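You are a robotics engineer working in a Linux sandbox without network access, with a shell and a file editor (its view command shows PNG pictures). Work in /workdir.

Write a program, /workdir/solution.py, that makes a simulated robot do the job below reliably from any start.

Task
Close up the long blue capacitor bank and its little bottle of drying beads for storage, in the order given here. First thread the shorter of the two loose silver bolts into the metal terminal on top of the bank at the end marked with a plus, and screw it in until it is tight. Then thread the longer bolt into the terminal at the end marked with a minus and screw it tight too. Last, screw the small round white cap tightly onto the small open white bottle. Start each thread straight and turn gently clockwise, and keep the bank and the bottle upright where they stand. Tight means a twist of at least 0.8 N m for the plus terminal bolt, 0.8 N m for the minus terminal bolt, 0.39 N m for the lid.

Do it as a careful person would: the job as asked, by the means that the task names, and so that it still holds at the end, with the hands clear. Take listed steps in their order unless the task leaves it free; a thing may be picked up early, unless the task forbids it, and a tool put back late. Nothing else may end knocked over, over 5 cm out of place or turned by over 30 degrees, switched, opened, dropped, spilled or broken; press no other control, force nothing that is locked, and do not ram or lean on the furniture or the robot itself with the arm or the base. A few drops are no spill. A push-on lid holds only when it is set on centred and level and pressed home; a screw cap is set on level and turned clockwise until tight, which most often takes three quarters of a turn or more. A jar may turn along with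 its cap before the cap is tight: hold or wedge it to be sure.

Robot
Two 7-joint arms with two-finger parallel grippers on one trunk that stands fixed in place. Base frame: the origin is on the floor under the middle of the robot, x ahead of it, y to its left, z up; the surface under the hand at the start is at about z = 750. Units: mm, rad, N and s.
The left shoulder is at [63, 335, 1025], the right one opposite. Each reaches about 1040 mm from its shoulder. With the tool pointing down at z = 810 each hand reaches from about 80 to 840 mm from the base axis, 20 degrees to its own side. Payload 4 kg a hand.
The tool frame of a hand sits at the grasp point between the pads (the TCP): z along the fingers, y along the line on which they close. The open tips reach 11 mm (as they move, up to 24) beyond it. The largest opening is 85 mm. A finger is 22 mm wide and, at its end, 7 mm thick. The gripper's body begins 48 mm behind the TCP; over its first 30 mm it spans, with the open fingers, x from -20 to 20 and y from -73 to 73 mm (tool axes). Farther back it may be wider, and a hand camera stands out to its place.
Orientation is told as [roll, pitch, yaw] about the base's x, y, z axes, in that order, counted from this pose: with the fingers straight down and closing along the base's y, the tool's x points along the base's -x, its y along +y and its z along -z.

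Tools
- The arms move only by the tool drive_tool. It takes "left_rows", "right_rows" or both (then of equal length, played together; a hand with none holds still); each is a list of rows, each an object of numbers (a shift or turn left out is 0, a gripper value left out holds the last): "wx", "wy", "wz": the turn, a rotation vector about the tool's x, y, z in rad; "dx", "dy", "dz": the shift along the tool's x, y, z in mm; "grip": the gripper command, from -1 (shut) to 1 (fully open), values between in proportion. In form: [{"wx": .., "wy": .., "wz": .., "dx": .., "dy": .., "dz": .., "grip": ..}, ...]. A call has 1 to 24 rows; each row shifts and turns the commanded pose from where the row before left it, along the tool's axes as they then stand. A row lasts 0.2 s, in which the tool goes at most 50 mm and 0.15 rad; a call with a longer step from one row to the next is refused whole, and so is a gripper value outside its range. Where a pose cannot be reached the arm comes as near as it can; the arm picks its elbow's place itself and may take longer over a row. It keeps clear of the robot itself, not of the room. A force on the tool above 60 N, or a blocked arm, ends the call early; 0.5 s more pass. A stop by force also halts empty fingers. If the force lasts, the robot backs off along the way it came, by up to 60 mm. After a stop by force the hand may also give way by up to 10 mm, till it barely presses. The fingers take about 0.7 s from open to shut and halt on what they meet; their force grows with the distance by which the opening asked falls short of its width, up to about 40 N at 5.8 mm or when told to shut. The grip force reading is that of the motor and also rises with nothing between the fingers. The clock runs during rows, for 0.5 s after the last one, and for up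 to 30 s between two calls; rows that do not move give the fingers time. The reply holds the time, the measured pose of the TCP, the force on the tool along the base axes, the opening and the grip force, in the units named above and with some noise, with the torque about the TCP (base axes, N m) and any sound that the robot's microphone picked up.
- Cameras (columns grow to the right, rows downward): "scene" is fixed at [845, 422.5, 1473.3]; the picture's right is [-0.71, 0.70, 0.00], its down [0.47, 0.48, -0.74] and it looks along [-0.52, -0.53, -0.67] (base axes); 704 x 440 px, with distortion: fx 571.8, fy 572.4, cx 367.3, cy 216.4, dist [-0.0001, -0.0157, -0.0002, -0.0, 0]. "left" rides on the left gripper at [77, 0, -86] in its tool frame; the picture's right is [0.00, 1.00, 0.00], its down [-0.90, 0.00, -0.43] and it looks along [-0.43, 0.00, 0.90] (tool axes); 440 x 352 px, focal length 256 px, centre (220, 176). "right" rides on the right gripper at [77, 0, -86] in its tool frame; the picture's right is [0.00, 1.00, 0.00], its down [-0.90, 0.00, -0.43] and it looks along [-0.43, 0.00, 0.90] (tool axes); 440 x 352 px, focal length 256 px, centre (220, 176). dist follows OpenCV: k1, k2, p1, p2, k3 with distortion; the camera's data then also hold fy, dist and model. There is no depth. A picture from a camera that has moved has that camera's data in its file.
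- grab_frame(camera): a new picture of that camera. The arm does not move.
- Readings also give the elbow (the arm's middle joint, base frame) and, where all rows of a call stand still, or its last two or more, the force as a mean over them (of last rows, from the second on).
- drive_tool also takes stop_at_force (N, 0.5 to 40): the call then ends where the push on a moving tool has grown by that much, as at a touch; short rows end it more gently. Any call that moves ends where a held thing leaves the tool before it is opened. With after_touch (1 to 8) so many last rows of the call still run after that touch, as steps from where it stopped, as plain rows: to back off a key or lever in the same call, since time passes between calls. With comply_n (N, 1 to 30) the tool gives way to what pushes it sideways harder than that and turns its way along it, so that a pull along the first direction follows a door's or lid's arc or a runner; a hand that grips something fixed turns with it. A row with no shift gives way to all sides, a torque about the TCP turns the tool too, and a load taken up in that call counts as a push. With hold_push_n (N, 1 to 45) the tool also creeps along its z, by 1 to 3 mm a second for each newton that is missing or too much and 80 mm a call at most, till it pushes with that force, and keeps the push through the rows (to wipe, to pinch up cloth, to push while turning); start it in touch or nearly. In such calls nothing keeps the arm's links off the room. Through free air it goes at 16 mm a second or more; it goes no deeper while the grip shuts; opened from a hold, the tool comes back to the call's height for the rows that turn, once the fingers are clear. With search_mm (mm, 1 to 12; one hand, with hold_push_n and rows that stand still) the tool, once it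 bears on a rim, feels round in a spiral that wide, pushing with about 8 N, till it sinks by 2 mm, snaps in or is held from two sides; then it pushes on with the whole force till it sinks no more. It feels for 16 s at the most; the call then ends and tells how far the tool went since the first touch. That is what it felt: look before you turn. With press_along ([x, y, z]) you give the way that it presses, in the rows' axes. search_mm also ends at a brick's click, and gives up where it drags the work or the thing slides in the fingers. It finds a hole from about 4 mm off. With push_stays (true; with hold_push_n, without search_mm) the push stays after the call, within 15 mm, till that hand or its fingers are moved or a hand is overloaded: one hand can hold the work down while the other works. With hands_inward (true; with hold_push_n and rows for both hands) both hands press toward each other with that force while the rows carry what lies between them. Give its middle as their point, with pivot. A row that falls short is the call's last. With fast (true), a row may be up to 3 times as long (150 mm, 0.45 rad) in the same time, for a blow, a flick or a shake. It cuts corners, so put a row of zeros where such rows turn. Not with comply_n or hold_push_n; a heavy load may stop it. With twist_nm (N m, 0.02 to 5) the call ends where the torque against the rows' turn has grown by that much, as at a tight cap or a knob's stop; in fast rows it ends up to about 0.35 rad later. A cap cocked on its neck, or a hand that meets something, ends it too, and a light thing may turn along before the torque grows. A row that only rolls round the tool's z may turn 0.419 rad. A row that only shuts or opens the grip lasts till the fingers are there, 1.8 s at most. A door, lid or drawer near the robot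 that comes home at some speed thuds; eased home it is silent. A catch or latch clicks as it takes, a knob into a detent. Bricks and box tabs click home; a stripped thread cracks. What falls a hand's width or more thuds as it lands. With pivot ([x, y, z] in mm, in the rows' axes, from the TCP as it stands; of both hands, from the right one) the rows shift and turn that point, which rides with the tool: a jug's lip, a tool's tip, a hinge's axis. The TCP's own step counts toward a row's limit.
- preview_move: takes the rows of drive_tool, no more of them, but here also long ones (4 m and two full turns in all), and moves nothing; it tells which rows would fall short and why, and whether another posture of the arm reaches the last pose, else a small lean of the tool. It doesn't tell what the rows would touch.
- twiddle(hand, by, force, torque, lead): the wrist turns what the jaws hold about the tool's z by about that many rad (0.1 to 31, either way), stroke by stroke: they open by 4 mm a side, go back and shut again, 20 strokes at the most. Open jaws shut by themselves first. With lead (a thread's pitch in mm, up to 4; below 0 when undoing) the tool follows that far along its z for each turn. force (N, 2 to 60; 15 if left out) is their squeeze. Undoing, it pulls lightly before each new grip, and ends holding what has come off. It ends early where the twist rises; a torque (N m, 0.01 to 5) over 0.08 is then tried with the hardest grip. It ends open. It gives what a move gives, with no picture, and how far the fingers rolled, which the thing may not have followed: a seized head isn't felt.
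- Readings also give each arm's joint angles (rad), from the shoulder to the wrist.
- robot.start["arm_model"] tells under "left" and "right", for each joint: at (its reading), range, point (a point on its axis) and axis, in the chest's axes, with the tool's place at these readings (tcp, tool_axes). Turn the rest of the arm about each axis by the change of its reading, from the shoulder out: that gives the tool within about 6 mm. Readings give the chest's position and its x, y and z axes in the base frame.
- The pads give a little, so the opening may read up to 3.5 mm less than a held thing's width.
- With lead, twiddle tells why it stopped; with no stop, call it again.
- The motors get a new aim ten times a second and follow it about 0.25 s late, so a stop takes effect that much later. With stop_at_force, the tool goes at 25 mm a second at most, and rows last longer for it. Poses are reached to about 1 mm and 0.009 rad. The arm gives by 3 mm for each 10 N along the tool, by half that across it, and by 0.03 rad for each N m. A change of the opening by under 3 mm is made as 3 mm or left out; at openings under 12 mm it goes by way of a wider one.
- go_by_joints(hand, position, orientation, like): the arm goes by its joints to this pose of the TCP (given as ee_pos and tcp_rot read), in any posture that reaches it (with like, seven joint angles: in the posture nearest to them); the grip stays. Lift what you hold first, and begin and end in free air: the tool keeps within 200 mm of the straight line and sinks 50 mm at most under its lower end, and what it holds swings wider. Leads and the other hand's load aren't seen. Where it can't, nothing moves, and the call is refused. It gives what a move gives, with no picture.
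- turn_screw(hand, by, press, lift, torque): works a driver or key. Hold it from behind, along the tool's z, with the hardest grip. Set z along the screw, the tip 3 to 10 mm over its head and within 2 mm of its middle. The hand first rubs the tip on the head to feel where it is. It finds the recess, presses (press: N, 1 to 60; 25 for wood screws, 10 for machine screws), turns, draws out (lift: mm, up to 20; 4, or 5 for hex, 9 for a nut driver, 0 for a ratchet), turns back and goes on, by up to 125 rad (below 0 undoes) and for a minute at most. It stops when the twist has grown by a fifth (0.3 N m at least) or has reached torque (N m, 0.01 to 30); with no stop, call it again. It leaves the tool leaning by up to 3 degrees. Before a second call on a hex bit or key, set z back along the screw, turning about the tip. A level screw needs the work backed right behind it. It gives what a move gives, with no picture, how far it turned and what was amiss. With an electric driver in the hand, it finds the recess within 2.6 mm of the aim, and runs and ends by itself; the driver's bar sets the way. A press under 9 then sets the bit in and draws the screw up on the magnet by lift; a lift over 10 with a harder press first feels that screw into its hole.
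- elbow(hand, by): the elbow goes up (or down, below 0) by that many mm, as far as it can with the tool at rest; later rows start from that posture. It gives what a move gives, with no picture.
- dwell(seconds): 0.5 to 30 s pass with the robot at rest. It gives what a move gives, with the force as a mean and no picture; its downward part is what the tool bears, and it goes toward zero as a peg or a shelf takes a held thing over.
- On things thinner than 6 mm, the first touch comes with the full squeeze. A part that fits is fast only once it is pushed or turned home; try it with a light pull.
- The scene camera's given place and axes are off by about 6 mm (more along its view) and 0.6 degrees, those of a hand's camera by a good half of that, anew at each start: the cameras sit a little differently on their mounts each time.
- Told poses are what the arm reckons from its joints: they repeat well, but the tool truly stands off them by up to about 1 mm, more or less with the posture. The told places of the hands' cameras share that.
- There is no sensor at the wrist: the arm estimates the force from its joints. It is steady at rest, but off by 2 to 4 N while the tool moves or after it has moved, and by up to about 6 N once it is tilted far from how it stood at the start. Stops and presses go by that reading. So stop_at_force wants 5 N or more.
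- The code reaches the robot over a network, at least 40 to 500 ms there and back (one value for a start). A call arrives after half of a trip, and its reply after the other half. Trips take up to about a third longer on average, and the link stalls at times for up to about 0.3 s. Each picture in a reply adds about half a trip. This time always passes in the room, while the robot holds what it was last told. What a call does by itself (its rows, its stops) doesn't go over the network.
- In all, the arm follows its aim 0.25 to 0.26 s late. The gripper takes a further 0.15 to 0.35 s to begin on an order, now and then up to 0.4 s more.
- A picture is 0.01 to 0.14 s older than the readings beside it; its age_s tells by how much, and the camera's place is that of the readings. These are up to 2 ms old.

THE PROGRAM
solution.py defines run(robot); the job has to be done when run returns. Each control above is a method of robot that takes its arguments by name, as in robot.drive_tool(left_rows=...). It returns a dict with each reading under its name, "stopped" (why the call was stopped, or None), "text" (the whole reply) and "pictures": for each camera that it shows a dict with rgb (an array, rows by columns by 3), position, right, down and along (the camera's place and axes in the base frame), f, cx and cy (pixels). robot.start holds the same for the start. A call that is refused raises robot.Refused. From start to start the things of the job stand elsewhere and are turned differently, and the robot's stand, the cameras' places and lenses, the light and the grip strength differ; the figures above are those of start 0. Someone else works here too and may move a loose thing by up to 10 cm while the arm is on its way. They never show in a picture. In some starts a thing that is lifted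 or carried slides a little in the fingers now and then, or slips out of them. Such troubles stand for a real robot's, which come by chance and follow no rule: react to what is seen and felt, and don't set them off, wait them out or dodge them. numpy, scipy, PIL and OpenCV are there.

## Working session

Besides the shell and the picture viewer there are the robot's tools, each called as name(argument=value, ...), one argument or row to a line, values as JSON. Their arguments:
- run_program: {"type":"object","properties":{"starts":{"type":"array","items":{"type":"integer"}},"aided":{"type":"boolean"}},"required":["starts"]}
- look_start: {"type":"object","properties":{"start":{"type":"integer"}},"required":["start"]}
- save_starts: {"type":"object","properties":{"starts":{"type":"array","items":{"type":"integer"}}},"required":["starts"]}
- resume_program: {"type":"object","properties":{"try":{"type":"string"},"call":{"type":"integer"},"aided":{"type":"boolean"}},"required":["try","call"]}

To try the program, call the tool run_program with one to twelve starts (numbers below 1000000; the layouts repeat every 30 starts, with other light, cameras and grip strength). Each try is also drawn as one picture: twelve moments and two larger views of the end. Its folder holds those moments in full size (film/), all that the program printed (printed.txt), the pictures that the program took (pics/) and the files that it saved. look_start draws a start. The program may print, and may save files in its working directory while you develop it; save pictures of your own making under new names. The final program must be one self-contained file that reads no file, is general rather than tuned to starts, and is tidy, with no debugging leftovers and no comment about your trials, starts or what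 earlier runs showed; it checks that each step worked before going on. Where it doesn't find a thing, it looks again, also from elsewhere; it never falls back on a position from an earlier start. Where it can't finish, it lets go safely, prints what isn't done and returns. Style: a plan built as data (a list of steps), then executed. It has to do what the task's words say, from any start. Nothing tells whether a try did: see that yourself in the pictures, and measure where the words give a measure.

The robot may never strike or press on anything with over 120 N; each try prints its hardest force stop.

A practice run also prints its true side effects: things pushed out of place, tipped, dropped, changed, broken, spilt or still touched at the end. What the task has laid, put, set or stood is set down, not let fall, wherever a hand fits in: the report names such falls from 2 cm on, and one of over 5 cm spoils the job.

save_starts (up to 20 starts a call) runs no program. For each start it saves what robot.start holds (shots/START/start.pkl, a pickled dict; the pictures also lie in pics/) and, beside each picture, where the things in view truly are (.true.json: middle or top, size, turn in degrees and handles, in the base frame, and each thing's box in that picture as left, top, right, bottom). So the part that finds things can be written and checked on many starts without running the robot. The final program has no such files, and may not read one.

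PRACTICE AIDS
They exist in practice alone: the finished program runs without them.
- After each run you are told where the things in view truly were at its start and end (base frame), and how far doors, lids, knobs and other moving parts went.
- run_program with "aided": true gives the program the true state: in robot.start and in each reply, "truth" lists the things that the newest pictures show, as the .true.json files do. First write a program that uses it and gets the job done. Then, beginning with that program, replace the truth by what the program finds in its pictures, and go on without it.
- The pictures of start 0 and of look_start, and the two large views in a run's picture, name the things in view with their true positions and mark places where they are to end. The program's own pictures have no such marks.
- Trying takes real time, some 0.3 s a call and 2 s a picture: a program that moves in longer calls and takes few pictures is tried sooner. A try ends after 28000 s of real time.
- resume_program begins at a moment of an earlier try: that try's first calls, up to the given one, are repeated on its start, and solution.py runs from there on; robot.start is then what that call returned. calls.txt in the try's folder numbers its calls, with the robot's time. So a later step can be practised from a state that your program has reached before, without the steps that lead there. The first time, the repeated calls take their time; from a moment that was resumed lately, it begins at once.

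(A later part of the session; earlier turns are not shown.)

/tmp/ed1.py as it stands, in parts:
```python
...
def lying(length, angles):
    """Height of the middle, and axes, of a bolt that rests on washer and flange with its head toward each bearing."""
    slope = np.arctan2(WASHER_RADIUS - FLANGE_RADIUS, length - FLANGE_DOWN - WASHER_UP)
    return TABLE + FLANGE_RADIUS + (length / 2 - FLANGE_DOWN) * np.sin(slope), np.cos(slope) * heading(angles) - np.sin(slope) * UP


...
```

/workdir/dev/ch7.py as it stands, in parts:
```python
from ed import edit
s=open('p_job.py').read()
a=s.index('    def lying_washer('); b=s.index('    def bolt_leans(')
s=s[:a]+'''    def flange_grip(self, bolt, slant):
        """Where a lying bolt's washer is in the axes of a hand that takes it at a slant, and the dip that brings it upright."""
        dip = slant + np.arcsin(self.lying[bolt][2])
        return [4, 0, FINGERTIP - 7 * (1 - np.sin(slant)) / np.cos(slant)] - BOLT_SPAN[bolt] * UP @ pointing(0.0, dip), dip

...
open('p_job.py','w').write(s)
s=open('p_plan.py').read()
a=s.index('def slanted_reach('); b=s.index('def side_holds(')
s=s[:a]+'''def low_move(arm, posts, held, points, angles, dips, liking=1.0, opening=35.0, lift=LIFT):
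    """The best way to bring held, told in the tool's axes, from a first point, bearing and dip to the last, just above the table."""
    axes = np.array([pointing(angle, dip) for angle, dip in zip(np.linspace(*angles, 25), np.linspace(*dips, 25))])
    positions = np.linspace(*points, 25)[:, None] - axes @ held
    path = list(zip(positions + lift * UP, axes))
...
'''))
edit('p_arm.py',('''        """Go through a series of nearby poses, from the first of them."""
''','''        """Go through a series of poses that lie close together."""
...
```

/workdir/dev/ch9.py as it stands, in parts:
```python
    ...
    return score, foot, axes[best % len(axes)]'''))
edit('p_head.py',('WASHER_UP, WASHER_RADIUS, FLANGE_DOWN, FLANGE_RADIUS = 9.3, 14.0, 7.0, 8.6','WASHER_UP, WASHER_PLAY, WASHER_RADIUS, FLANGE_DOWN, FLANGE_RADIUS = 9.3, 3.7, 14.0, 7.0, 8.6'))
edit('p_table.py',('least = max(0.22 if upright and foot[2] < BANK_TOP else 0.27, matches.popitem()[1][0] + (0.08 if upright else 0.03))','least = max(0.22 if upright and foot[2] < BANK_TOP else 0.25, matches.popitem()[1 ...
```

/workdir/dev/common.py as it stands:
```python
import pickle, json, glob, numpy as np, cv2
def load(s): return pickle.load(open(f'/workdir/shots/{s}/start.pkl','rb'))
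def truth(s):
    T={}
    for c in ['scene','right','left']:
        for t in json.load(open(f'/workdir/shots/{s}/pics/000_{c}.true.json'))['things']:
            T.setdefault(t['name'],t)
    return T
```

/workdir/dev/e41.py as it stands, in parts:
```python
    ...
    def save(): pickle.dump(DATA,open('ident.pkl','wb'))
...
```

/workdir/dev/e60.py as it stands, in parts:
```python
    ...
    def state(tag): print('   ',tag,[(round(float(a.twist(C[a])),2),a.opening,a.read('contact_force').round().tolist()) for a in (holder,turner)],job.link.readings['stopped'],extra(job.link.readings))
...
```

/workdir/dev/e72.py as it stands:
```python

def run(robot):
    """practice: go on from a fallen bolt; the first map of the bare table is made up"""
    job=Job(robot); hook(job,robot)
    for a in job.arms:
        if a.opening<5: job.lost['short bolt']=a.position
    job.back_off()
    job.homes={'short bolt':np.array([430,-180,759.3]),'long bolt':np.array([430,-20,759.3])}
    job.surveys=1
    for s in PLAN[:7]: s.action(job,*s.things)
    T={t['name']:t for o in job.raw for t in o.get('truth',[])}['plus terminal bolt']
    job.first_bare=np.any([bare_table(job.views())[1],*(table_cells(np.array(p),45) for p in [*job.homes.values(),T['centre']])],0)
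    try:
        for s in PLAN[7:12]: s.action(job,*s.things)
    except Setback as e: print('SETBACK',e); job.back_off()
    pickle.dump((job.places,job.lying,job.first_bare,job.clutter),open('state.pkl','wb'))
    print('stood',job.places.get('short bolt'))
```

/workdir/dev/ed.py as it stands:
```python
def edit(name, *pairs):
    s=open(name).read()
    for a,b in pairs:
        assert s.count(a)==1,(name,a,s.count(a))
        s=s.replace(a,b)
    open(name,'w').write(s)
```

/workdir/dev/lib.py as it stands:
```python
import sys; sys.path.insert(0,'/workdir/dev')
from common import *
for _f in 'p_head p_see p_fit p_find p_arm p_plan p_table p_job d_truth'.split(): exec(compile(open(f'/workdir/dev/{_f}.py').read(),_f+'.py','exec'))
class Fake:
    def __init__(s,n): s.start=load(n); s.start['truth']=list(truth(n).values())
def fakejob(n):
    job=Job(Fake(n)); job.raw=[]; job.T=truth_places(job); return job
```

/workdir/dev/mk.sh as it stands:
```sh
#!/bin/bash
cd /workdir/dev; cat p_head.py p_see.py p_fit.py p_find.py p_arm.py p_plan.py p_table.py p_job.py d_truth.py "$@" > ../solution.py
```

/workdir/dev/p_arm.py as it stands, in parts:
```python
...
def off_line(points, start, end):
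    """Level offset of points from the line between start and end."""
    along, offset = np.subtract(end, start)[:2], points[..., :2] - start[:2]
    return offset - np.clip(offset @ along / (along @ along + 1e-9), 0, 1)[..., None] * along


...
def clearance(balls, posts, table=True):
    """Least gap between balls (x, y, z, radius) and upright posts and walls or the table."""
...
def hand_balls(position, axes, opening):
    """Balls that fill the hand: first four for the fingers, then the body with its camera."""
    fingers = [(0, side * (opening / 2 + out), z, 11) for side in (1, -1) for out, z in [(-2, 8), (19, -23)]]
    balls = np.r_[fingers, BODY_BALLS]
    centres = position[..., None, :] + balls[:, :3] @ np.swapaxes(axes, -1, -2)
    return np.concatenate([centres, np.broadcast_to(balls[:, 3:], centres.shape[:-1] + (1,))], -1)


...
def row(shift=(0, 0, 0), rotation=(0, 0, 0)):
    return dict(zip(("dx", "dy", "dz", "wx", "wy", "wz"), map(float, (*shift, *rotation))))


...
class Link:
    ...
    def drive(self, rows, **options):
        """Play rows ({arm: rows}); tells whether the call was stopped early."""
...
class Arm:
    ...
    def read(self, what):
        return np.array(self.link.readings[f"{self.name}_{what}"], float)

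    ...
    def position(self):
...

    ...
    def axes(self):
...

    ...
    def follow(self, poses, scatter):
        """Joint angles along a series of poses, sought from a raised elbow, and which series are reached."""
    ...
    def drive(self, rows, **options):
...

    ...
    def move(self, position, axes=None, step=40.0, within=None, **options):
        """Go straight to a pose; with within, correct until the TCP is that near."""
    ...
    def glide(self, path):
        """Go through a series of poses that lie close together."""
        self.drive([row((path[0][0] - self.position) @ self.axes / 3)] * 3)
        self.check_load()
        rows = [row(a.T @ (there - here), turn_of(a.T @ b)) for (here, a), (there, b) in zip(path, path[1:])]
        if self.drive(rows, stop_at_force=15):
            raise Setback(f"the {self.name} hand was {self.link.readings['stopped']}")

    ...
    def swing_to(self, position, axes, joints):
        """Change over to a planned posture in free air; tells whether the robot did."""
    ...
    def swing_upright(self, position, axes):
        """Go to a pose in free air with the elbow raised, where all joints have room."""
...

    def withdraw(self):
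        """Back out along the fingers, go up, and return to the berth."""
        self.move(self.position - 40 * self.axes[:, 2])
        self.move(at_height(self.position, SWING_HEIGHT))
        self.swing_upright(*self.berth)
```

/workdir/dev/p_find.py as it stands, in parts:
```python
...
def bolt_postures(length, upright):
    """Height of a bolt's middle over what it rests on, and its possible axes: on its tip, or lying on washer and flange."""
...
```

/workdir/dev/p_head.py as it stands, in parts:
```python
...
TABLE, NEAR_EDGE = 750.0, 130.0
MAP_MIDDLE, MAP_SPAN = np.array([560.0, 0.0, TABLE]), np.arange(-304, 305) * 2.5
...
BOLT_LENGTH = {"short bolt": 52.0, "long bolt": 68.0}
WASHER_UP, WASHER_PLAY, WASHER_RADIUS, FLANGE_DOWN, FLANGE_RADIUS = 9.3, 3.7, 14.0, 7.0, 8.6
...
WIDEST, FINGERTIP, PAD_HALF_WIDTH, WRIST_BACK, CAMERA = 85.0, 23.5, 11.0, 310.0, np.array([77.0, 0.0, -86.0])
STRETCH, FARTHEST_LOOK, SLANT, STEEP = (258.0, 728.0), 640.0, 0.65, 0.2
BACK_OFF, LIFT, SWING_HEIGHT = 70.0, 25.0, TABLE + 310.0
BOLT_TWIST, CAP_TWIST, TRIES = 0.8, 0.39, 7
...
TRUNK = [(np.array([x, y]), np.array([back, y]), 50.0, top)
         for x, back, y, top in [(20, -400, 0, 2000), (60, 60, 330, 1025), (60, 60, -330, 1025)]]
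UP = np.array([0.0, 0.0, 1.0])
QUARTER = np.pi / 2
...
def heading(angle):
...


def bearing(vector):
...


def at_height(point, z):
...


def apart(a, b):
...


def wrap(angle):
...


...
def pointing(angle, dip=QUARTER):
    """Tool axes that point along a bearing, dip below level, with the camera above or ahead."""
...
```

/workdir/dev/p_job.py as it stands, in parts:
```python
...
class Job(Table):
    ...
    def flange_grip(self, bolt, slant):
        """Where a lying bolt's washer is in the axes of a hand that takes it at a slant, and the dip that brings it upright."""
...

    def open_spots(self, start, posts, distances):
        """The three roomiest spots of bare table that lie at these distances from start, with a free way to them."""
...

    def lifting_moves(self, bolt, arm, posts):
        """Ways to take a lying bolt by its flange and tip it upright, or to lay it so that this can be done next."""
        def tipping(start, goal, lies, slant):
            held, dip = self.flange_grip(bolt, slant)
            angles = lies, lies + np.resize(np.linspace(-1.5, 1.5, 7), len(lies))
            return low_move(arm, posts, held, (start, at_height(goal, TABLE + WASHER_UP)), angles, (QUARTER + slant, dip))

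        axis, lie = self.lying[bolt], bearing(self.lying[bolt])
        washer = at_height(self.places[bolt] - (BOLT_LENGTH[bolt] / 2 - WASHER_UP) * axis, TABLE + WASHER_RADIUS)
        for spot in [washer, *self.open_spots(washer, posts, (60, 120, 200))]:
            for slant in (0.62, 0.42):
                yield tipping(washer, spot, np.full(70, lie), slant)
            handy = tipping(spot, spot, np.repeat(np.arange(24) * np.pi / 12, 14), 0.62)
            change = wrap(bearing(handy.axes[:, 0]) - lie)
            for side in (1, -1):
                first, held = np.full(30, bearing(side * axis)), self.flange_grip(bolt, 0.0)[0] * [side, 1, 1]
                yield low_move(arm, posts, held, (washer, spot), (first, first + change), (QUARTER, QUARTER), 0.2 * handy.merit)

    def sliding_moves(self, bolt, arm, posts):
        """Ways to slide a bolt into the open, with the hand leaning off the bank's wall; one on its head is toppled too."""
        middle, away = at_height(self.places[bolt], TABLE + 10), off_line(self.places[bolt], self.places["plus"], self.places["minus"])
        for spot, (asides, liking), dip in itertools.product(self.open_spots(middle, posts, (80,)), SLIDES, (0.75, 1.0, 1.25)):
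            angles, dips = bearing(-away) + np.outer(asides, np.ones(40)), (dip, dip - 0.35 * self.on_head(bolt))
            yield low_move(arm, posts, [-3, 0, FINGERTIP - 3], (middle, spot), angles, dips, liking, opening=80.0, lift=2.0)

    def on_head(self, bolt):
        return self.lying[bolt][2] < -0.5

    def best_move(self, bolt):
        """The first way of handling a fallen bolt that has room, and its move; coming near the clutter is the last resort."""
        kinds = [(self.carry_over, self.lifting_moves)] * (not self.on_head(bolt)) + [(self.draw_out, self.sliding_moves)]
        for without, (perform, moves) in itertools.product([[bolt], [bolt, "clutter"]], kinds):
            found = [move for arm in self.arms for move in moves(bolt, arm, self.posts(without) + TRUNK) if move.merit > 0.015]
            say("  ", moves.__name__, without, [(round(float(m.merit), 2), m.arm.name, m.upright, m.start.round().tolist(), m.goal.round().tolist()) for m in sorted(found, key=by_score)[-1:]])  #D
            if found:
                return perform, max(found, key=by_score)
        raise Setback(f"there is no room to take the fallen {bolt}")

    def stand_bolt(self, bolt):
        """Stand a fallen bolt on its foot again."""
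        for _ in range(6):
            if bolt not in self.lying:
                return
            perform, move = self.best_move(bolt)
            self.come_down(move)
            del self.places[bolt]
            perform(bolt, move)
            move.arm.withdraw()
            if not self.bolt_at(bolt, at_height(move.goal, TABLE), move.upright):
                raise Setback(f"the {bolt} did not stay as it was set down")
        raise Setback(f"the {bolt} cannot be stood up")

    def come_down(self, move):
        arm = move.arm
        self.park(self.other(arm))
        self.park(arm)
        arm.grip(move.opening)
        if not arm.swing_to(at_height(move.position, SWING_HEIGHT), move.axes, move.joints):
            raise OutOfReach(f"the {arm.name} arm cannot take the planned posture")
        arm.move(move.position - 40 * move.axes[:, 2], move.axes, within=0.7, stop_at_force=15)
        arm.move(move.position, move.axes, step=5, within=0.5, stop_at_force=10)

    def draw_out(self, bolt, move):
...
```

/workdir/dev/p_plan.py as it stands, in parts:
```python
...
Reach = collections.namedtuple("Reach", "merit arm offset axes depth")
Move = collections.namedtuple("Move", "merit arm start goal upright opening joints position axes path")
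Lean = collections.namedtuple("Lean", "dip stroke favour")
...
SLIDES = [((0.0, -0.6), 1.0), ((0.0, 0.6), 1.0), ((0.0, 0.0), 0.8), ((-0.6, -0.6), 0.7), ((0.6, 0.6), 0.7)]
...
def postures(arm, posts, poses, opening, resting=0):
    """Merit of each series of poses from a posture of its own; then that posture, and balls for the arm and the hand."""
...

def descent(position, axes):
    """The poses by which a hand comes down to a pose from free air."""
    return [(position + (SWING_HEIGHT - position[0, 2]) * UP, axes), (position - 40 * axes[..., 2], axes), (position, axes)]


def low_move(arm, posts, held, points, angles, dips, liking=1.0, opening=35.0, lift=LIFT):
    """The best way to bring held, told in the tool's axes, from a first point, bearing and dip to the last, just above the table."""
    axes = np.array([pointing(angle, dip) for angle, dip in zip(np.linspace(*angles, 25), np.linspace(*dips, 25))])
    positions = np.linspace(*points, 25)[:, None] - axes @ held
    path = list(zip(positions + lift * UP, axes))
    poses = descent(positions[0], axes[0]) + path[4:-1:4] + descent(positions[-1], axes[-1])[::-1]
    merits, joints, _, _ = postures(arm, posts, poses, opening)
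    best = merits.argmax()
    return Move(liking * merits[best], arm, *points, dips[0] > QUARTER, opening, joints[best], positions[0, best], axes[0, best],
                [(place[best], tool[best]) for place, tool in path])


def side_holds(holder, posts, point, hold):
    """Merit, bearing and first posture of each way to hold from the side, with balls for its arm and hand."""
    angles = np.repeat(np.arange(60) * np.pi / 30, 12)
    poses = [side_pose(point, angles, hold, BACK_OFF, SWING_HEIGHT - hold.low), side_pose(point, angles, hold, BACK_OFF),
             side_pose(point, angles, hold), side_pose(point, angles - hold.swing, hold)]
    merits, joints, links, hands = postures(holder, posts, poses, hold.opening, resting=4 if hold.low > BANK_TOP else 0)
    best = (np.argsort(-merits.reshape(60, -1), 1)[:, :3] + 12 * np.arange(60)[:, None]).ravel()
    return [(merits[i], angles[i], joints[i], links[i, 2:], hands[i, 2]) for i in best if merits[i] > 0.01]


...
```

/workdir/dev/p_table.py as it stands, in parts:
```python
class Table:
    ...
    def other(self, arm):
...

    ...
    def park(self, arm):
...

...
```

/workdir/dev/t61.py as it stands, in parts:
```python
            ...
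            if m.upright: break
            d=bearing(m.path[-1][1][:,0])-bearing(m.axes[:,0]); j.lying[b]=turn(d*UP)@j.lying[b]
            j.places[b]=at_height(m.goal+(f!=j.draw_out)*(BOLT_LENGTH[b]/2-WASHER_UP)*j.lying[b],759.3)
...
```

resume_program(
  try="080_start350",
  call=391,
  aided=true,
)

```text
start 350: the program ran to its end; ended at 1419 s after 86 calls; force stops 0; side effects: plus bolt tipped; picture: runs/085_start350/film.png
truly, at the start (base frame, mm): supercapacitor bank middle [574.0, -140.0, 821.0], turned -98.0 degrees; silica gel bottle middle [377.0, 322.0, 782.0], turned -8.0 degrees; plus terminal bolt middle [430.0, -180.0, 776.0], turned 90.0 degrees; plus terminal washer middle [430.0, -180.0, 758.0], slid to -0.2 (shut 0.0, open 27.0); minus terminal bolt middle [430.0, -20.0, 784.0], turned 90.0 degrees; minus terminal nut middle [430.0, -20.0, 765.0], turned to 90.0 degrees (shut 0.0, open 12470.0); minus terminal washer middle [430.0, -20.0, 758.0], slid to -0.2 (shut 0.0, open 43.0); lid middle [420.0, 120.0, 756.0], turned 90.0 degrees
truly, at the end (base frame, mm): supercapacitor bank middle [574.0, -140.0, 821.0], turned -98.0 degrees; silica gel bottle middle [377.0, 322.0, 782.0], turned -8.0 degrees; black box lid middle [676.0, -584.0, 813.0], turned 105.0 degrees; black storage box middle [676.0, -584.0, 789.0], turned 105.0 degrees; disc case lid middle [678.0, -590.0, 760.0], turned to -0.0 degrees (shut 0.0, open 175.0); clear disc case middle [678.0, -590.0, 754.0], turned 105.0 degrees; blank disc middle [764.0, -720.0, 811.0], turned -150.0 degrees; blank disc middle [764.0, -720.0, 807.0], turned 90.0 degrees; shrink-wrapped pack of blank discs middle [764.0, -720.0, 782.0], turned 90.0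 degrees; offcut of white wire middle [745.0, -768.0, 778.0]; disc spindle middle [764.0, -720.0, 804.0], turned 90.0 degrees; steel parts dish middle [700.0, 345.0, 771.0], turned 90.0 degrees
truly, parts that move: plus terminal washer slides from 0 (shut) to 27 (open) mm: -0.2 at the start, -0.2 to 3.7 on the way, 3.7 at the end; minus terminal nut turns from 0 (shut) to 12470 (open) degrees: 90 at the start, 90 to 90 on the way, 90 at the end; minus terminal washer slides from 0 (shut) to 43 (open) mm: -0.2 at the start, -0.2 to -0.2 on the way, -0.2 at the end; plus terminal nut turns from 0 (shut) to 7862 (open) degrees: 90 at the start, 90 to 90 on the way, 90 at the end; plus spring washer slides from 0 (shut) to 28 (open) mm: 0.3 at the start, 0.3 to 0.3 on the way, 0.3 at the end; disc case lid turns from 0 (shut) to 175 (open) degrees: -0 at the start, -0 to -0 on the way, -0 at the end; multimeter range dial turns from 0 (shut) to 180 (open) degrees: 54 at the start, 54 to 54 on the way, 54 at the end; minus spring washer slides from 0 (shut) to 44 (open) mm: 0.3 at the start, 0.3 to 0.3 on the way, 0.3 at the end
SETBACK there is no room to take the fallen short bolt
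stood [674.97294714 -69.71993735 759.3       ]
```

```bash
cd /workdir && cut -c1-220 runs/085_start350/log.txt | tail -n +20 | tail -32
```

```text
  long bolt True [430.12, -19.66, 750.0] {'short bolt': 0.2, 'long bolt': 0.43}
  short bolt False [667.5, -60.0, 750.0] {'short bolt': 0.33, 'long bolt': 0.27}
  clutter 185 {'cap': [419.8, 120.6, 762.0], 'plus': [596.6, 18.5, 893.0], 'minus': [551.3, -304.6, 893.0], 'bottle': [376.8, 322.2, 814.0], 'long bolt': [430.5, -19.4, 759.3], 'short bolt': [675.0, -69.7, 759.3]}
   lifting_moves ['short bolt'] []
   sliding_moves ['short bolt'] []
   lifting_moves ['short bolt', 'clutter'] []
   sliding_moves ['short bolt', 'clutter'] []
```

```bash
cd /workdir/dev && cat > t68.py <<'E'
from lib import *
import lib,sys
from PIL import Image
lib.LOG=sys.stdout
j=fakejob(20); j.places,j.lying,j.first_bare,j.clutter=pickle.load(open('../runs/085_start350/state.pkl','rb'))
b='short bolt'
im=np.dstack([j.first_bare*200]*3).astype(np.uint8)
px=lambda p:tuple(np.rint((p[:2]-MAP_MIDDLE[:2]-MAP_SPAN[0])/2.5).astype(int).tolist())
for c in j.clutter: cv2.circle(im,px(c),2,(255,0,0),-1)
cv2.line(im,px(j.places['plus']),px(j.places['minus']),(0,0,255),24); cv2.circle(im,px(j.places[b]),4,(0,160,0),-1)
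for wo in ([b],[b,'clutter']):
    posts=j.posts(wo)+TRUNK
    S=j.open_spots(j.places[b],posts,(60,120,200)); print(wo,np.round(S))
    for s in S: cv2.circle(im,px(s),3,(255,160,0),-1)
    for arm in j.arms:
        print(arm.name,[round(float(m.merit),3) for m in j.lifting_moves(b,arm,posts)],max([round(float(m.merit),3) for m in j.sliding_moves(b,arm,posts)]+[-1]))
Image.fromarray(im).save('/tmp/a.png')
E
python t68.py
```

```text
['short bolt'] [[ 795.  -70.  759.]
 [ 717. -112.  759.]
 [ 717.  -27.  759.]]
left [0.0, 0.0, 0.0, 0.0, 0.0, 0.0, 0.0, 0.0, 0.0, 0.0, 0.0, 0.0, 0.0, 0.0, 0.0, 0.0] 0.0
right [0.0, 0.0, 0.0, 0.0, 0.0, 0.0, 0.0, 0.0, 0.0, 0.0, 0.0, 0.0, 0.0, 0.0, 0.0, 0.0] 0.0
['short bolt', 'clutter'] [[ 795.  -70.  759.]
 [ 760.   15.  759.]
 [ 760. -155.  759.]]
left [0.0, 0.0, 0.0, 0.0, 0.0, 0.0, 0.0, 0.0, 0.0, 0.0, 0.0, 0.0, 0.0, 0.0, 0.0, 0.0] 0.0
right [0.0, 0.0, 0.0, 0.0, 0.0, 0.0, 0.0, 0.0, 0.0, 0.0, 0.0, 0.0, 0.0, 0.0, 0.0, 0.0] 0.0
```

View /tmp/a.png

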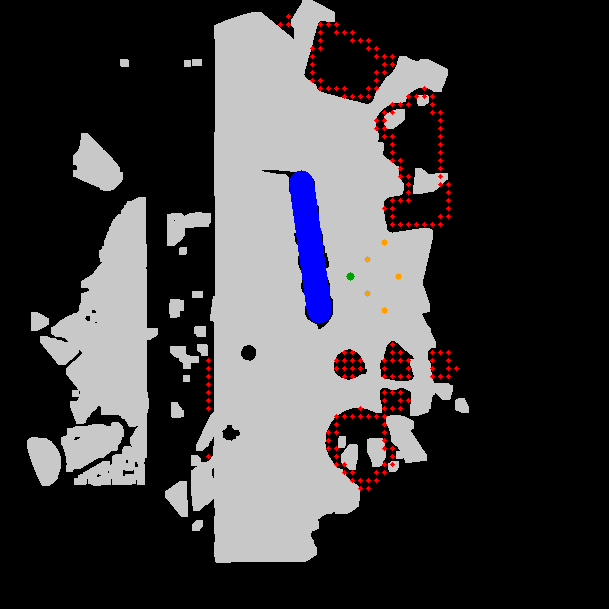

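```bash
cd /workdir/dev && cat > ch10.py <<'E'
from ed import edit
edit('p_job.py',
('''        axis, lie = self.lying[bolt], bearing(self.lying[bolt])
''','''        def laying(goal, liking, lift):
            handy = tipping(goal, goal, np.repeat(np.arange(24) * np.pi / 12, 14), 0.62)
            for side in (1, -1):
                first, held = np.full(30, bearing(side * axis)), self.flange_grip(bolt, 0.0)[0] * [side, 1, 1]
                angles = first, first + wrap(bearing(handy.axes[:, 0]) - lie)
                yield low_move(arm, posts, held, (washer, goal), angles, (QUARTER, QUARTER), liking * handy.merit, lift=lift)

        axis, lie = self.lying[bolt], bearing(self.lying[bolt])
'''),
('''            handy = tipping(spot, spot, np.repeat(np.arange(24) * np.pi / 12, 14), 0.62)
            change = wrap(bearing(handy.axes[:, 0]) - lie)
            for side in (1, -1):
                first, held = np.full(30, bearing(side * axis)), self.flange_grip(bolt, 0.0)[0] * [side, 1, 1]
                yield low_move(arm, posts, held, (washer, spot), (first, first + change), (QUARTER, QUARTER), 0.2 * handy.merit)
''','''            yield from laying(spot, 0.2, LIFT)
        for spot in self.open_spots(at_height(self.homes[bolt], washer[2]), posts, (0, 60))[:2]:
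            yield from laying(spot, 0.06, OVER_BANK)
'''))
edit('p_head.py',('BACK_OFF, LIFT, SWING_HEIGHT = 70.0, 25.0, TABLE + 310.0','BACK_OFF, LIFT, OVER_BANK, SWING_HEIGHT = 70.0, 25.0, 205.0, TABLE + 310.0'))
edit('p_arm.py',('''        self.drive([row((path[0][0] - self.position) @ self.axes / 3)] * 3)
''','''        self.drive([row((path[0][0] - self.position) @ self.axes / 6)] * 6)
'''))
edit('p_plan.py',('def low_move(','def carry('),('to the last, just above the table."""','to the last, raised by lift."""'))
E
python ch10.py; sed -i 's/low_move(/carry(/' p_job.py; grep -n "carry(" p_*.py | cut -c1-140; python t68.py
```

```text
p_job.py:89:            return carry(arm, posts, held, (start, at_height(goal, TABLE + WASHER_UP)), angles, (QUARTER + slant, dip))
p_job.py:96:                yield carry(arm, posts, held, (washer, goal), angles, (QUARTER, QUARTER), liking * handy.merit, lift=lift)
p_job.py:112:            yield carry(arm, posts, [-3, 0, FINGERTIP - 3], (middle, spot), angles, dips, liking, opening=80.0, lift=2.0)
p_plan.py:109:def carry(arm, posts, held, points, angles, dips, liking=1.0, opening=35.0, lift=LIFT):
['short bolt'] [[ 795.  -70.  759.]
 [ 717. -112.  759.]
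 [ 717.  -27.  759.]]Traceback (most recent call last):
  File "/workdir/dev/t68.py", line 16, in <module>
    print(arm.name,[round(float(m.merit),3) for m in j.lifting_moves(b,arm,posts)],max([round(float(m.merit),3) for m in j.sliding_moves(b,arm,posts)]+[-1]))
                                                     ~~~~~~~~~~~~~~~^^^^^^^^^^^^^
  File "p_job.py", line 104, in lifting_moves
    for spot in self.open_spots(at_height(self.homes[bolt], washer[2]), posts, (0, 60))[:2]:
                                          ~~~~~~~~~~^^^^^^
KeyError: 'short bolt'
```

```bash
cd /workdir/dev && sed -i "s/^b='short bolt'/b='short bolt'; j.homes={b:np.array([430,-180,759.3])}/" t68.py && time python t68.py && ./mk.sh e72.py
```

```text
['short bolt'] [[ 795.  -70.  759.]
 [ 717. -112.  759.]
 [ 717.  -27.  759.]]
left [0.0, 0.0, 0.0, 0.0, 0.0, 0.0, 0.0, 0.0, 0.0, 0.0, 0.0, 0.0, 0.0, 0.0, 0.0, 0.0, 0.0, 0.0, 0.0, 0.0] 0.0
right [0.0, 0.0, 0.0, 0.0, 0.0, 0.0, 0.0, 0.0, 0.0, 0.0, 0.0, 0.0, 0.0, 0.0, 0.0, 0.0, 0.0, 0.0, 0.0, 0.0] 0.0
['short bolt', 'clutter'] [[ 795.  -70.  759.]
 [ 760.   15.  759.]
 [ 760. -155.  759.]]
left [0.0, 0.0, 0.0, 0.0, 0.0, 0.0, 0.0, 0.0, 0.0, 0.0, 0.0, 0.0, 0.0, 0.0, 0.0, 0.0, 0.0, 0.0, 0.0, 0.0] 0.0
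right [0.0, 0.0, 0.0, 0.0, 0.0, 0.0, 0.0, 0.0, 0.0, 0.0, 0.0, 0.0, 0.0, 0.0, 0.0, 0.0, 0.0, 0.0, 0.0, 0.0] 0.0
real	1m26.275s
user	1m26.379s
sys	0m0.036s
```

```bash
cd /workdir/dev && cat > ch11.py <<'E'
from ed import edit
edit('p_plan.py',
('''def descent(position, axes):
    """The poses by which a hand comes down to a pose from free air."""
    return [(position + (SWING_HEIGHT - position[0, 2]) * UP, axes), (position - 40 * axes[..., 2], axes), (position, axes)]
''','''def descent(arm, position, axes):
    """The poses by which a hand comes down to a pose from free air; the first is drawn in where the arm would overstretch."""
    entry, above = (position + (height - position[0, 2]) * UP for height in (SWING_HEIGHT, TABLE + OVER_BANK))
    wrist = entry - WRIST_BACK * axes[..., 2] - arm.shoulder
    entry -= 1.2 * (np.linalg.norm(wrist, axis=-1, keepdims=True) + 20 - STRETCH[1]).clip(0) * heading(bearing(wrist))
    return [(place, axes) for place in (entry, above, position - 40 * axes[..., 2], position)]
'''),
('''    path = list(zip(positions + lift * UP, axes))
    poses = descent(positions[0], axes[0]) + path[4:-1:4] + descent(positions[-1], axes[-1])[::-1]
    merits, joints, _, _ = postures(arm, posts, poses, opening)
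    best = merits.argmax()
    return Move(liking * merits[best], arm, *points, dips[0] > QUARTER, opening, joints[best], positions[0, best], axes[0, best],
                [(place[best], tool[best]) for place, tool in path])
''','''    path = list(zip(positions + lift * UP, axes))
    way_in, way_out = descent(arm, positions[0], axes[0]), descent(arm, positions[-1], axes[-1])[::-1]
    merits, joints, _, _ = postures(arm, posts, way_in + path[4:-1:4] + way_out, opening)
    best = merits.argmax()
    ways = ([(place[best], tool[best]) for place, tool in way] for way in (way_in, path, way_out[1:]))
    return Move(liking * merits[best], arm, *points, dips[0] > QUARTER, opening, joints[best], *ways)
'''),
('opening joints position axes path")','opening joints way_in path way_out")'))
edit('p_job.py',
('''            move.arm.withdraw()
''','''            for pose in move.way_out:
                move.arm.move(*pose)
            move.arm.swing_upright(*move.arm.berth)
'''),
('''        arm = move.arm
        self.park(self.other(arm))''','''        arm, (entry, above, near, there) = move.arm, move.way_in
        self.park(self.other(arm))'''),
('arm.swing_to(at_height(move.position, SWING_HEIGHT), move.axes, move.joints)','arm.swing_to(*entry, move.joints)'),
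('''        arm.move(move.position - 40 * move.axes[:, 2], move.axes, within=0.7, stop_at_force=15)
        arm.move(move.position, move.axes, step=5, within=0.5, stop_at_force=10)
''','''        arm.move(*above)
        arm.move(*near, within=0.7, stop_at_force=15)
        arm.move(*there, step=5, within=0.5, stop_at_force=10)
'''))
t=open('p_arm.py').read(); i=t.index('\n    def withdraw'); open('p_arm.py','w').write(t[:i])
E
python ch11.py; tail -8 p_arm.py; sed -i "s/for wo in (\[b\],\[b,'clutter'\])/for wo in ([b],)/" t68.py; time python t68.py
```

```text
            return False
        return np.linalg.norm(self.position - position) < 15

    def swing_upright(self, position, axes):
        """Go to a pose in free air with the elbow raised, where all joints have room."""
        joints = self.follow([(position[None], axes[None])], np.zeros((1, 7)))[0][0][0]
        if abs(joints - self.read("joint angles")).max() < 0.9 or not self.swing_to(position, axes, joints):
            self.move(position, axes)
['short bolt'] [[ 795.  -70.  759.]
 [ 717. -112.  759.]
 [ 717.  -27.  759.]]Traceback (most recent call last):
  File "/workdir/dev/t68.py", line 16, in <module>
    print(arm.name,[round(float(m.merit),3) for m in j.lifting_moves(b,arm,posts)],max([round(float(m.merit),3) for m in j.sliding_moves(b,arm,posts)]+[-1]))
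                                                     ~~~~~~~~~~~~~~~^^^^^^^^^^^^^
  File "p_job.py", line 103, in lifting_moves
    yield from laying(spot, 0.2, LIFT)
  File "p_job.py", line 95, in laying
    angles = first, first + wrap(bearing(handy.axes[:, 0]) - lie)
                                         ^^^^^^^^^^
AttributeError: 'Move' object has no attribute 'axes'

real	0m3.889s
user	0m3.965s
sys	0m0.076s
```

```bash
cd /workdir/dev && sed -i 's/bearing(handy.axes\[:, 0\])/bearing(handy.path[0][1][:, 0])/' p_job.py && sed -i 's/bearing(m.axes\[:,0\])/bearing(m.path[0][1][:,0])/' t61.py && time python t68.py
```

```text
['short bolt'] [[ 795.  -70.  759.]
 [ 717. -112.  759.]
 [ 717.  -27.  759.]]
left [0.0, 0.0, 0.0, 0.0, 0.0, 0.0, 0.0, 0.0, 0.0, 0.0, 0.0, 0.0, 0.0, 0.0, 0.0, 0.0, 0.0, 0.0, 0.0, 0.0] 0.0
right [0.0, 0.0, 0.0, 0.0, 0.0, 0.0, 0.0, 0.0, 0.0, 0.0, 0.0, 0.0, 0.0, 0.0, 0.0, 0.0, 0.0, 0.0, 0.004, 0.0] 0.0
real	1m7.254s
user	1m7.243s
sys	0m0.068s
```

```bash
cd /workdir/dev && python - <<'E'
from ed import edit
edit('p_plan.py',('return Move(liking * merits[best], arm,','return Move(liking * merits[best] * (merits[best] > 0.03), arm,'))
edit('p_job.py',(' if move.merit > 0.015]',' if move.merit]'))
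E
./mk.sh e72.py; (python t61.py 22 5 11 > /tmp/t61a.txt 2>&1 &)
```

```text
(no output)
```

resume_program(
  try="080_start350",
  call=391,
  aided=true,
)

```text
start 350: the program ran to its end; ended at 1571 s after 123 calls; force stops 0; side effects: plus bolt tipped; picture: runs/086_start350/film.png
truly, at the start (base frame, mm): supercapacitor bank middle [574.0, -140.0, 821.0], turned -98.0 degrees; silica gel bottle middle [377.0, 322.0, 782.0], turned -8.0 degrees; plus terminal bolt middle [430.0, -180.0, 776.0], turned 90.0 degrees; plus terminal washer middle [430.0, -180.0, 758.0], slid to -0.2 (shut 0.0, open 27.0); minus terminal bolt middle [430.0, -20.0, 784.0], turned 90.0 degrees; minus terminal nut middle [430.0, -20.0, 765.0], turned to 90.0 degrees (shut 0.0, open 12470.0); minus terminal washer middle [430.0, -20.0, 758.0], slid to -0.2 (shut 0.0, open 43.0); lid middle [420.0, 120.0, 756.0], turned 90.0 degrees
truly, at the end (base frame, mm): supercapacitor bank middle [574.0, -140.0, 821.0], turned -98.0 degrees; silica gel bottle middle [377.0, 322.0, 782.0], turned -8.0 degrees; black box lid middle [676.0, -584.0, 813.0], turned 105.0 degrees; black storage box middle [676.0, -584.0, 789.0], turned 105.0 degrees; disc case lid middle [678.0, -590.0, 760.0], turned to -0.0 degrees (shut 0.0, open 175.0); clear disc case middle [678.0, -590.0, 754.0], turned 105.0 degrees; plus terminal bolt middle [397.0, -364.0, 762.0], turned 14.0 degrees; plus terminal nut middle [396.0, -353.0, 763.0], turned to 90.0 degrees (shut 0.0, open 7862.0); plus terminal washer middle [396.0, -351.0, 764.0], slid to 3.7 (shut 0.0, open 27.0); blank disc middle [764.0, -720.0, 811.0], turned -150.0 degrees; blank disc middle [764.0, -720.0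, 807.0], turned 90.0 degrees; shrink-wrapped pack of blank discs middle [764.0, -720.0, 782.0], turned 90.0 degrees; offcut of white wire middle [745.0, -768.0, 778.0]; disc spindle middle [764.0, -720.0, 804.0], turned 90.0 degrees; steel parts dish middle [700.0, 345.0, 771.0], turned 90.0 degrees
truly, parts that move: plus terminal washer slides from 0 (shut) to 27 (open) mm: -0.2 at the start, -0.2 to 3.7 on the way, 3.7 at the end; minus terminal nut turns from 0 (shut) to 12470 (open) degrees: 90 at the start, 90 to 90 on the way, 90 at the end; minus terminal washer slides from 0 (shut) to 43 (open) mm: -0.2 at the start, -0.2 to -0.2 on the way, -0.2 at the end; plus terminal nut turns from 0 (shut) to 7862 (open) degrees: 90 at the start, 90 to 90 on the way, 90 at the end; plus spring washer slides from 0 (shut) to 28 (open) mm: 0.3 at the start, 0.3 to 0.3 on the way, 0.3 at the end; disc case lid turns from 0 (shut) to 175 (open) degrees: -0 at the start, -0 to -0 on the way, -0 at the end; multimeter range dial turns from 0 (shut) to 180 (open) degrees: 54 at the start, 54 to 54 on the way, 54 at the end; minus spring washer slides from 0 (shut) to 44 (open) mm: 0.3 at the start, 0.3 to 0.3 on the way, 0.3 at the end
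SETBACK the right hand was stopped in row 21 (right hand): the held thing left the tool; the commanded pose is now the measured one
stood None
```

```bash
cd /workdir && cut -c1-220 runs/086_start350/log.txt | tail -n +20 | tail -32; cat /tmp/t61a.txt
```

```text
  long bolt True [430.15, -19.61, 750.0] {'short bolt': 0.23, 'long bolt': 0.43}
  short bolt False [667.5, -60.0, 750.0] {'short bolt': 0.33, 'long bolt': 0.28}
  clutter 184 {'cap': [419.7, 120.7, 762.0], 'plus': [597.0, 18.4, 893.0], 'minus': [551.8, -305.0, 893.0], 'bottle': [376.9, 322.1, 814.0], 'long bolt': [430.5, -19.3, 759.3], 'short bolt': [674.9, -69.6, 759.3]}
   lifting_moves ['short bolt'] [(0.0, 'right', False, [664.0, -57.0, 764.0], [388.0, -138.0, 764.0])]
  gripped [684.2, -80.5, 775.2] yaw [0.23, -0.17, 129.03] F [0.1, 0.1, -0.7] T [0.04, -0.01, 0.09] 17.2  []
  carried [364.5, -114.4, 981.0] yaw [0.11, 0.29, -45.21] F [0.9, 1.8, -1.3] T [-0.23, 0.08, -0.02] 17.2  []
      truth plus terminal bolt [376.0, -126.0, 967.0] 55.0 98
      truth minus terminal bolt [430.0, -20.0, 784.0] 90.0 0
  set down [365.8, -116.9, 775.0] yaw [0.0, 0.0, -45.09] F [0.8, 0.3, 0.3] T [-0.1, 0.09, 0.06] 17.2 stopped in row 18 (r []
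  short bolt False [387.57, -137.57, 750.0] {'short bolt': 0.42, 'long bolt': 0.24}
   lifting_moves ['short bolt'] [(1.0, 'right', True, [390.0, -137.0, 764.0], [390.0, -337.0, 759.0])]
  gripped [355.8, -108.9, 776.9] yaw [-0.11, -35.41, -38.79] F [0.1, 3.2, -2.3] T [-0.52, -0.19, -0.18] 17.5  []
22 87:s1.00>s1.00>s1.00>s1.00>s1.00(161s)  114:lU1.00(16s)  85:l0.20>lU1.00(33s)  100:s0.53>lU1.00(50s)  88:s1.00>s1.00>s1.00>s1.00>s1.00(161s)  71:l0.01>lU1.00(37s)
```

```bash
cd /workdir/dev && cat > t69.py <<'E'
from lib import *
import lib,sys
n=22; rng=np.random.default_rng(n)
j=fakejob(n); j.homes={b:j.places[b] for b in BOLT_LENGTH}
edge=j.homes['long bolt'][0]-98
X,Y=np.meshgrid(MAP_SPAN+MAP_MIDDLE[0],MAP_SPAN+MAP_MIDDLE[1]); j.first_bare=(X>edge)&(X<edge+380)
b='short bolt'
while True:
    p=j.homes[b]+[rng.uniform(-70,200),rng.uniform(-200,200),0]
    if clearance(np.array([[*p,25]]),j.posts([b]),False)>0: break
j.places[b]=p; j.lying[b]=bolt_postures(BOLT_LENGTH[b],False)[1][rng.integers(120)]
print({k:v.round().tolist() for k,v in j.places.items()},j.homes,j.lying)
posts=j.posts([b])+TRUNK
print(np.round(j.open_spots(p,posts,(60,120,200))),np.round(j.open_spots(j.homes[b],posts,(0,60))))
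for arm in j.arms: print(arm.name,[round(float(m.merit),3) for m in j.lifting_moves(b,arm,posts)])
E
python t69.py; cat /tmp/t61a.txt
```

```text
{'plus': [416.0, 27.0, 893.0], 'minus': [387.0, -298.0, 893.0], 'short bolt': [284.0, -119.0, 759.0], 'long bolt': [330.0, -20.0, 759.0], 'cap': [320.0, 120.0, 762.0], 'bottle': [399.0, 238.0, 814.0]} {'short bolt': array([ 330. , -180. ,  759.3]), 'long bolt': array([330. , -20. , 759.3])} {'short bolt': array([ 0.98739772,  0.05174732, -0.14955924])}
[[ 284. -179.  759.]
 [ 284. -319.  759.]
 [ 284.  -59.  759.]] [[ 288. -138.  759.]
 [ 288. -222.  759.]
 [ 390. -180.  759.]]
left [0.0, 0.0, 0.0, 0.0, 0.0, 0.0, 0.0, 0.0, 0.0, 0.0, 0.0, 0.0, 0.0, 0.0, 0.0, 0.0, 0.0, 0.0, 0.0, 0.0]
right [0.0, 0.0, 0.0, 0.0, 0.0, 0.0, 0.0, 0.0, 0.0, 0.0, 0.0, 0.0, 0.0, 0.0, 0.0, 0.0, 0.0, 0.0, 0.0, 0.0]
22 87:s1.00>s1.00>s1.00>s1.00>s1.00(161s)  114:lU1.00(16s)  85:l0.20>lU1.00(33s)  100:s0.53>lU1.00(50s)  88:s1.00>s1.00>s1.00>s1.00>s1.00(161s)  71:l0.01>lU1.00(37s)
```

```bash
cd /workdir/dev && pkill -f t61.py; python - <<'E'
from ed import edit
edit('p_job.py',('posts, (0, 60))[:2]:','posts, (0, 150, 300)):'))
edit('p_plan.py',('''    best = merits.argmax()
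    ways =''','''    best, liking = merits.argmax(), liking / (1 + apart(*points) / 300)
    ways ='''))
E
python t69.py | tail -2 & python t68.py | tail -2; wait
```

```text
left [0.0, 0.0, 0.0, 0.0, 0.0, 0.0, 0.0, 0.0, 0.0, 0.0, 0.0, 0.0, 0.0, 0.0, 0.0, 0.0, 0.0, 0.0, 0.0, 0.0, 0.0, 0.0]
right [0.0, 0.0, 0.0, 0.0, 0.0, 0.0, 0.0, 0.0, 0.0, 0.0, 0.0, 0.0, 0.0, 0.0, 0.0, 0.0, 0.0, 0.0, 0.0, 0.0, 0.0, 0.0]
left [0.0, 0.0, 0.0, 0.0, 0.0, 0.0, 0.0, 0.0, 0.0, 0.0, 0.0, 0.0, 0.0, 0.0, 0.0, 0.0, 0.0, 0.0, 0.0, 0.0, 0.0, 0.0] 0.0
right [0.0, 0.0, 0.0, 0.0, 0.0, 0.0, 0.0, 0.0, 0.0, 0.0, 0.0, 0.0, 0.0, 0.0, 0.0, 0.0, 0.013, 0.0, 0.003, 0.0, 0.012, 0.0] 0.0
```

```bash
cd /workdir/dev && cat >> t69.py <<'E'
_p=lib.postures
def P(arm, posts, poses, opening, resting=0):
    scatter = np.random.default_rng(0).uniform(-1, 1, (len(poses[0][0]), 7)) * [0.6, 0.3, 1.2, 0.2, 2.5, 1.5, 2.5]
    joints, reached = arm.follow(poses, scatter)
    hands = np.stack([hand_balls(*pose, opening) for pose in poses], 1)
    r=_p(arm,posts,poses,opening,resting)
    print(len(reached),poses[-1][0][0].round(),'reached',reached.sum(),'hand',clearance(hands,posts,False).min(1).max().round(),clearance(hands,posts,False)[0].argmin(),'merit',r[0].max().round(2))
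    return r
lib.postures=P
list(j.lifting_moves(b,j.arms[1],posts))
E
sed -i 's/^for arm in j.arms: print/#&/' t69.py; python t69.py | tail -30
```

```text
 [ 390. -180.  759.]]
70 [ 265. -100. 1060.] reached 8 hand -53.0 3 merit 0.0
70 [ 265. -100. 1060.] reached 7 hand -38.0 3 merit 0.0
336 [ 266. -100. 1060.] reached 25 hand 26.0 3 merit 0.0
30 [ 299. -120. 1060.] reached 22 hand -31.0 9 merit 0.0
30 [ 299. -120. 1060.] reached 11 hand 19.0 9 merit 0.71
70 [ 288. -156. 1060.] reached 7 hand -53.0 3 merit 0.0
70 [ 288. -156. 1060.] reached 6 hand -38.0 3 merit 0.0
336 [ 289. -156. 1060.] reached 23 hand 9.0 3 merit 0.0
30 [ 322. -175. 1060.] reached 22 hand -42.0 9 merit 0.0
30 [ 322. -175. 1060.] reached 9 hand -9.0 9 merit 0.0
70 [ 265. -300. 1060.] reached 0 hand -53.0 3 merit 0.0
70 [ 265. -300. 1060.] reached 0 hand -38.0 3 merit 0.0
336 [ 266. -300. 1060.] reached 0 hand 26.0 3 merit 0.0
30 [ 299. -320. 1060.] reached 0 hand -32.0 9 merit 0.0
30 [ 299. -320. 1060.] reached 0 hand 5.0 8 merit 0.0
70 [ 320.  -77. 1060.] reached 7 hand -53.0 3 merit 0.0
70 [ 320.  -77. 1060.] reached 7 hand -38.0 3 merit 0.0
336 [ 321.  -77. 1060.] reached 17 hand -16.0 3 merit 0.0
30 [ 354.  -97. 1060.] reached 22 hand -34.0 9 merit 0.0
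30 [ 354.  -97. 1060.] reached 11 hand -34.0 9 merit 0.0
336 [ 329. -460. 1060.] reached 23 hand 94.0 9 merit 0.42
30 [ 360. -472. 1060.] reached 22 hand -30.0 3 merit 0.0
30 [ 360. -472. 1060.] reached 0 hand 20.0 3 merit 0.0
336 [ 271. -299. 1060.] reached 0 hand 21.0 3 merit 0.0
30 [ 304. -319. 1060.] reached 4 hand -34.0 9 merit 0.0
30 [ 304. -319. 1060.] reached 0 hand 3.0 9 merit 0.0
336 [ 271.  -22. 1060.] reached 18 hand 22.0 3 merit 0.0
30 [ 304.  -41. 1060.] reached 22 hand -30.0 3 merit 0.0
30 [ 304.  -41. 1060.] reached 11 hand 2.0 9 merit 0.16
```

```bash
cd /workdir/dev && python - <<'E'
from ed import edit
t=open('p_plan.py').read(); i=t.index('def carry('); k=t.index('def side_holds')
t=t[:i]+'''def carries(arm, posts, held, points, angles, dips, liking=1.0, opening=35.0, lift=LIFT):
    """Ways to bring held, told in the tool's axes, from a first point, bearing and dip to the last, raised by lift."""
    axes = np.array([pointing(angle, dip) for angle, dip in zip(np.linspace(*angles, 25), np.linspace(*dips, 25))])
    positions = np.linspace(*points, 25)[:, None] - axes @ held
    path = list(zip(positions + lift * UP, axes))
    way_in, way_out = descent(arm, positions[0], axes[0]), descent(arm, positions[-1], axes[-1])[::-1]
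    merits, joints, _, _ = postures(arm, posts, way_in + path[4:-1:4] + way_out, opening)
    merits = merits * (merits > 0.03) * liking / (1 + apart(*points) / 300)
    return [Move(merits[i], arm, *points, dips[0] > QUARTER, opening, joints[i],
                 *([(place[i], tool[i]) for place, tool in way] for way in (way_in, path, way_out[1:]))) for i in np.flatnonzero(merits)]


'''+t[k:]
open('p_plan.py','w').write(t)
t=open('p_job.py').read(); i=t.index('    def lifting_moves'); k=t.index('    def on_head')
t=t[:i]+'''    def lifting_moves(self, bolt, arm, posts):
        """Ways to take a lying bolt by its flange and tip it upright, or to lay it so that this can be done next."""
        def tippings(start, goal, lies, slant):
            held, dip = self.flange_grip(bolt, slant)
            angles = lies, lies + np.resize(np.linspace(-1.5, 1.5, 7), len(lies))
            return carries(arm, posts, held, (start, at_height(goal, TABLE + WASHER_UP)), angles, (QUARTER + slant, dip))

        def layings(goal, liking, lift):
            handy = tippings(goal, goal, np.repeat(np.arange(24) * np.pi / 12, 14), 0.62)
            for side in (1, -1) if handy else ():
                merits, lies = np.repeat([(move.merit, bearing(move.path[0][1][:, 0])) for move in handy], 4, 0).T
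                first, held = np.full(len(lies), bearing(side * axis)), self.flange_grip(bolt, 0.0)[0] * [side, 1, 1]
                yield from carries(arm, posts, held, (washer, goal), (first, first + wrap(lies - bearing(axis))),
                                   (QUARTER, QUARTER), liking * merits, lift=lift)

        axis = self.lying[bolt]
        washer = at_height(self.places[bolt] - (BOLT_LENGTH[bolt] / 2 - WASHER_UP) * axis, TABLE + WASHER_RADIUS)
        for spot in [washer, *self.open_spots(washer, posts, (60, 120, 200))]:
            for slant in (0.62, 0.42):
                yield from tippings(washer, spot, np.full(70, bearing(axis)), slant)
            yield from layings(spot, 0.2, LIFT)
        for spot in self.open_spots(at_height(self.homes[bolt], washer[2]), posts, (0, 150, 300)):
            yield from layings(spot, 0.06, OVER_BANK)

    def sliding_moves(self, bolt, arm, posts):
        """Ways to slide a bolt into the open, with the hand leaning off the bank's wall; one on its head is toppled too."""
        middle, away = at_height(self.places[bolt], TABLE + 10), off_line(self.places[bolt], self.places["plus"], self.places["minus"])
        for spot, (asides, liking), dip in itertools.product(self.open_spots(middle, posts, (80,)), SLIDES, (0.75, 1.0, 1.25)):
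            angles, dips = bearing(-away) + np.outer(asides, np.ones(40)), (dip, dip - 0.35 * self.on_head(bolt))
            yield from carries(arm, posts, [-3, 0, FINGERTIP - 3], (middle, spot), angles, dips, liking, opening=80.0, lift=2.0)

'''+t[k:]
t=t.replace('self.posts(without) + TRUNK) if move.merit]','self.posts(without) + TRUNK)]')
open('p_job.py','w').write(t)
E
python t69.py | tail -12 & python t68.py | tail -2 | cut -c1-300; wait
```

```text
336 [ 289. -156. 1060.] reached 23 hand 9.0 3 merit 0.0
70 [ 265. -300. 1060.] reached 0 hand -53.0 3 merit 0.0
70 [ 265. -300. 1060.] reached 0 hand -38.0 3 merit 0.0
336 [ 266. -300. 1060.] reached 0 hand 26.0 3 merit 0.0
70 [ 320.  -77. 1060.] reached 7 hand -53.0 3 merit 0.0
70 [ 320.  -77. 1060.] reached 7 hand -38.0 3 merit 0.0
336 [ 321.  -77. 1060.] reached 17 hand -16.0 3 merit 0.0
336 [ 329. -460. 1060.] reached 23 hand 94.0 9 merit 0.42
40 [ 361. -480. 1060.] reached 28 hand -30.0 3 merit 0.0
40 [ 361. -480. 1060.] reached 5 hand 20.0 3 merit 0.71
336 [ 271. -299. 1060.] reached 0 hand 21.0 3 merit 0.0
336 [ 271.  -22. 1060.] reached 18 hand 22.0 3 merit 0.0
left [] -1
right [0.002, 0.002, 0.003, 0.006, 0.004, 0.006, 0.001, 0.001, 0.001, 0.001, 0.006, 0.007, 0.004, 0.002, 0.001, 0.002, 0.002, 0.003, 0.002, 0.011, 0.008, 0.007, 0.011, 0.012, 0.005, 0.008, 0.008, 0.009, 0.012, 0.002, 0.003, 0.003, 0.002, 0.003, 0.004, 0.006, 0.008, 0.004, 0.003, 0.004, 0.011, 0.011,
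```

```bash
cd /workdir/dev && mkdir -p bak10 && cp p_*.py bak10/ && ./mk.sh e48.py
```

```text
(no output)
```

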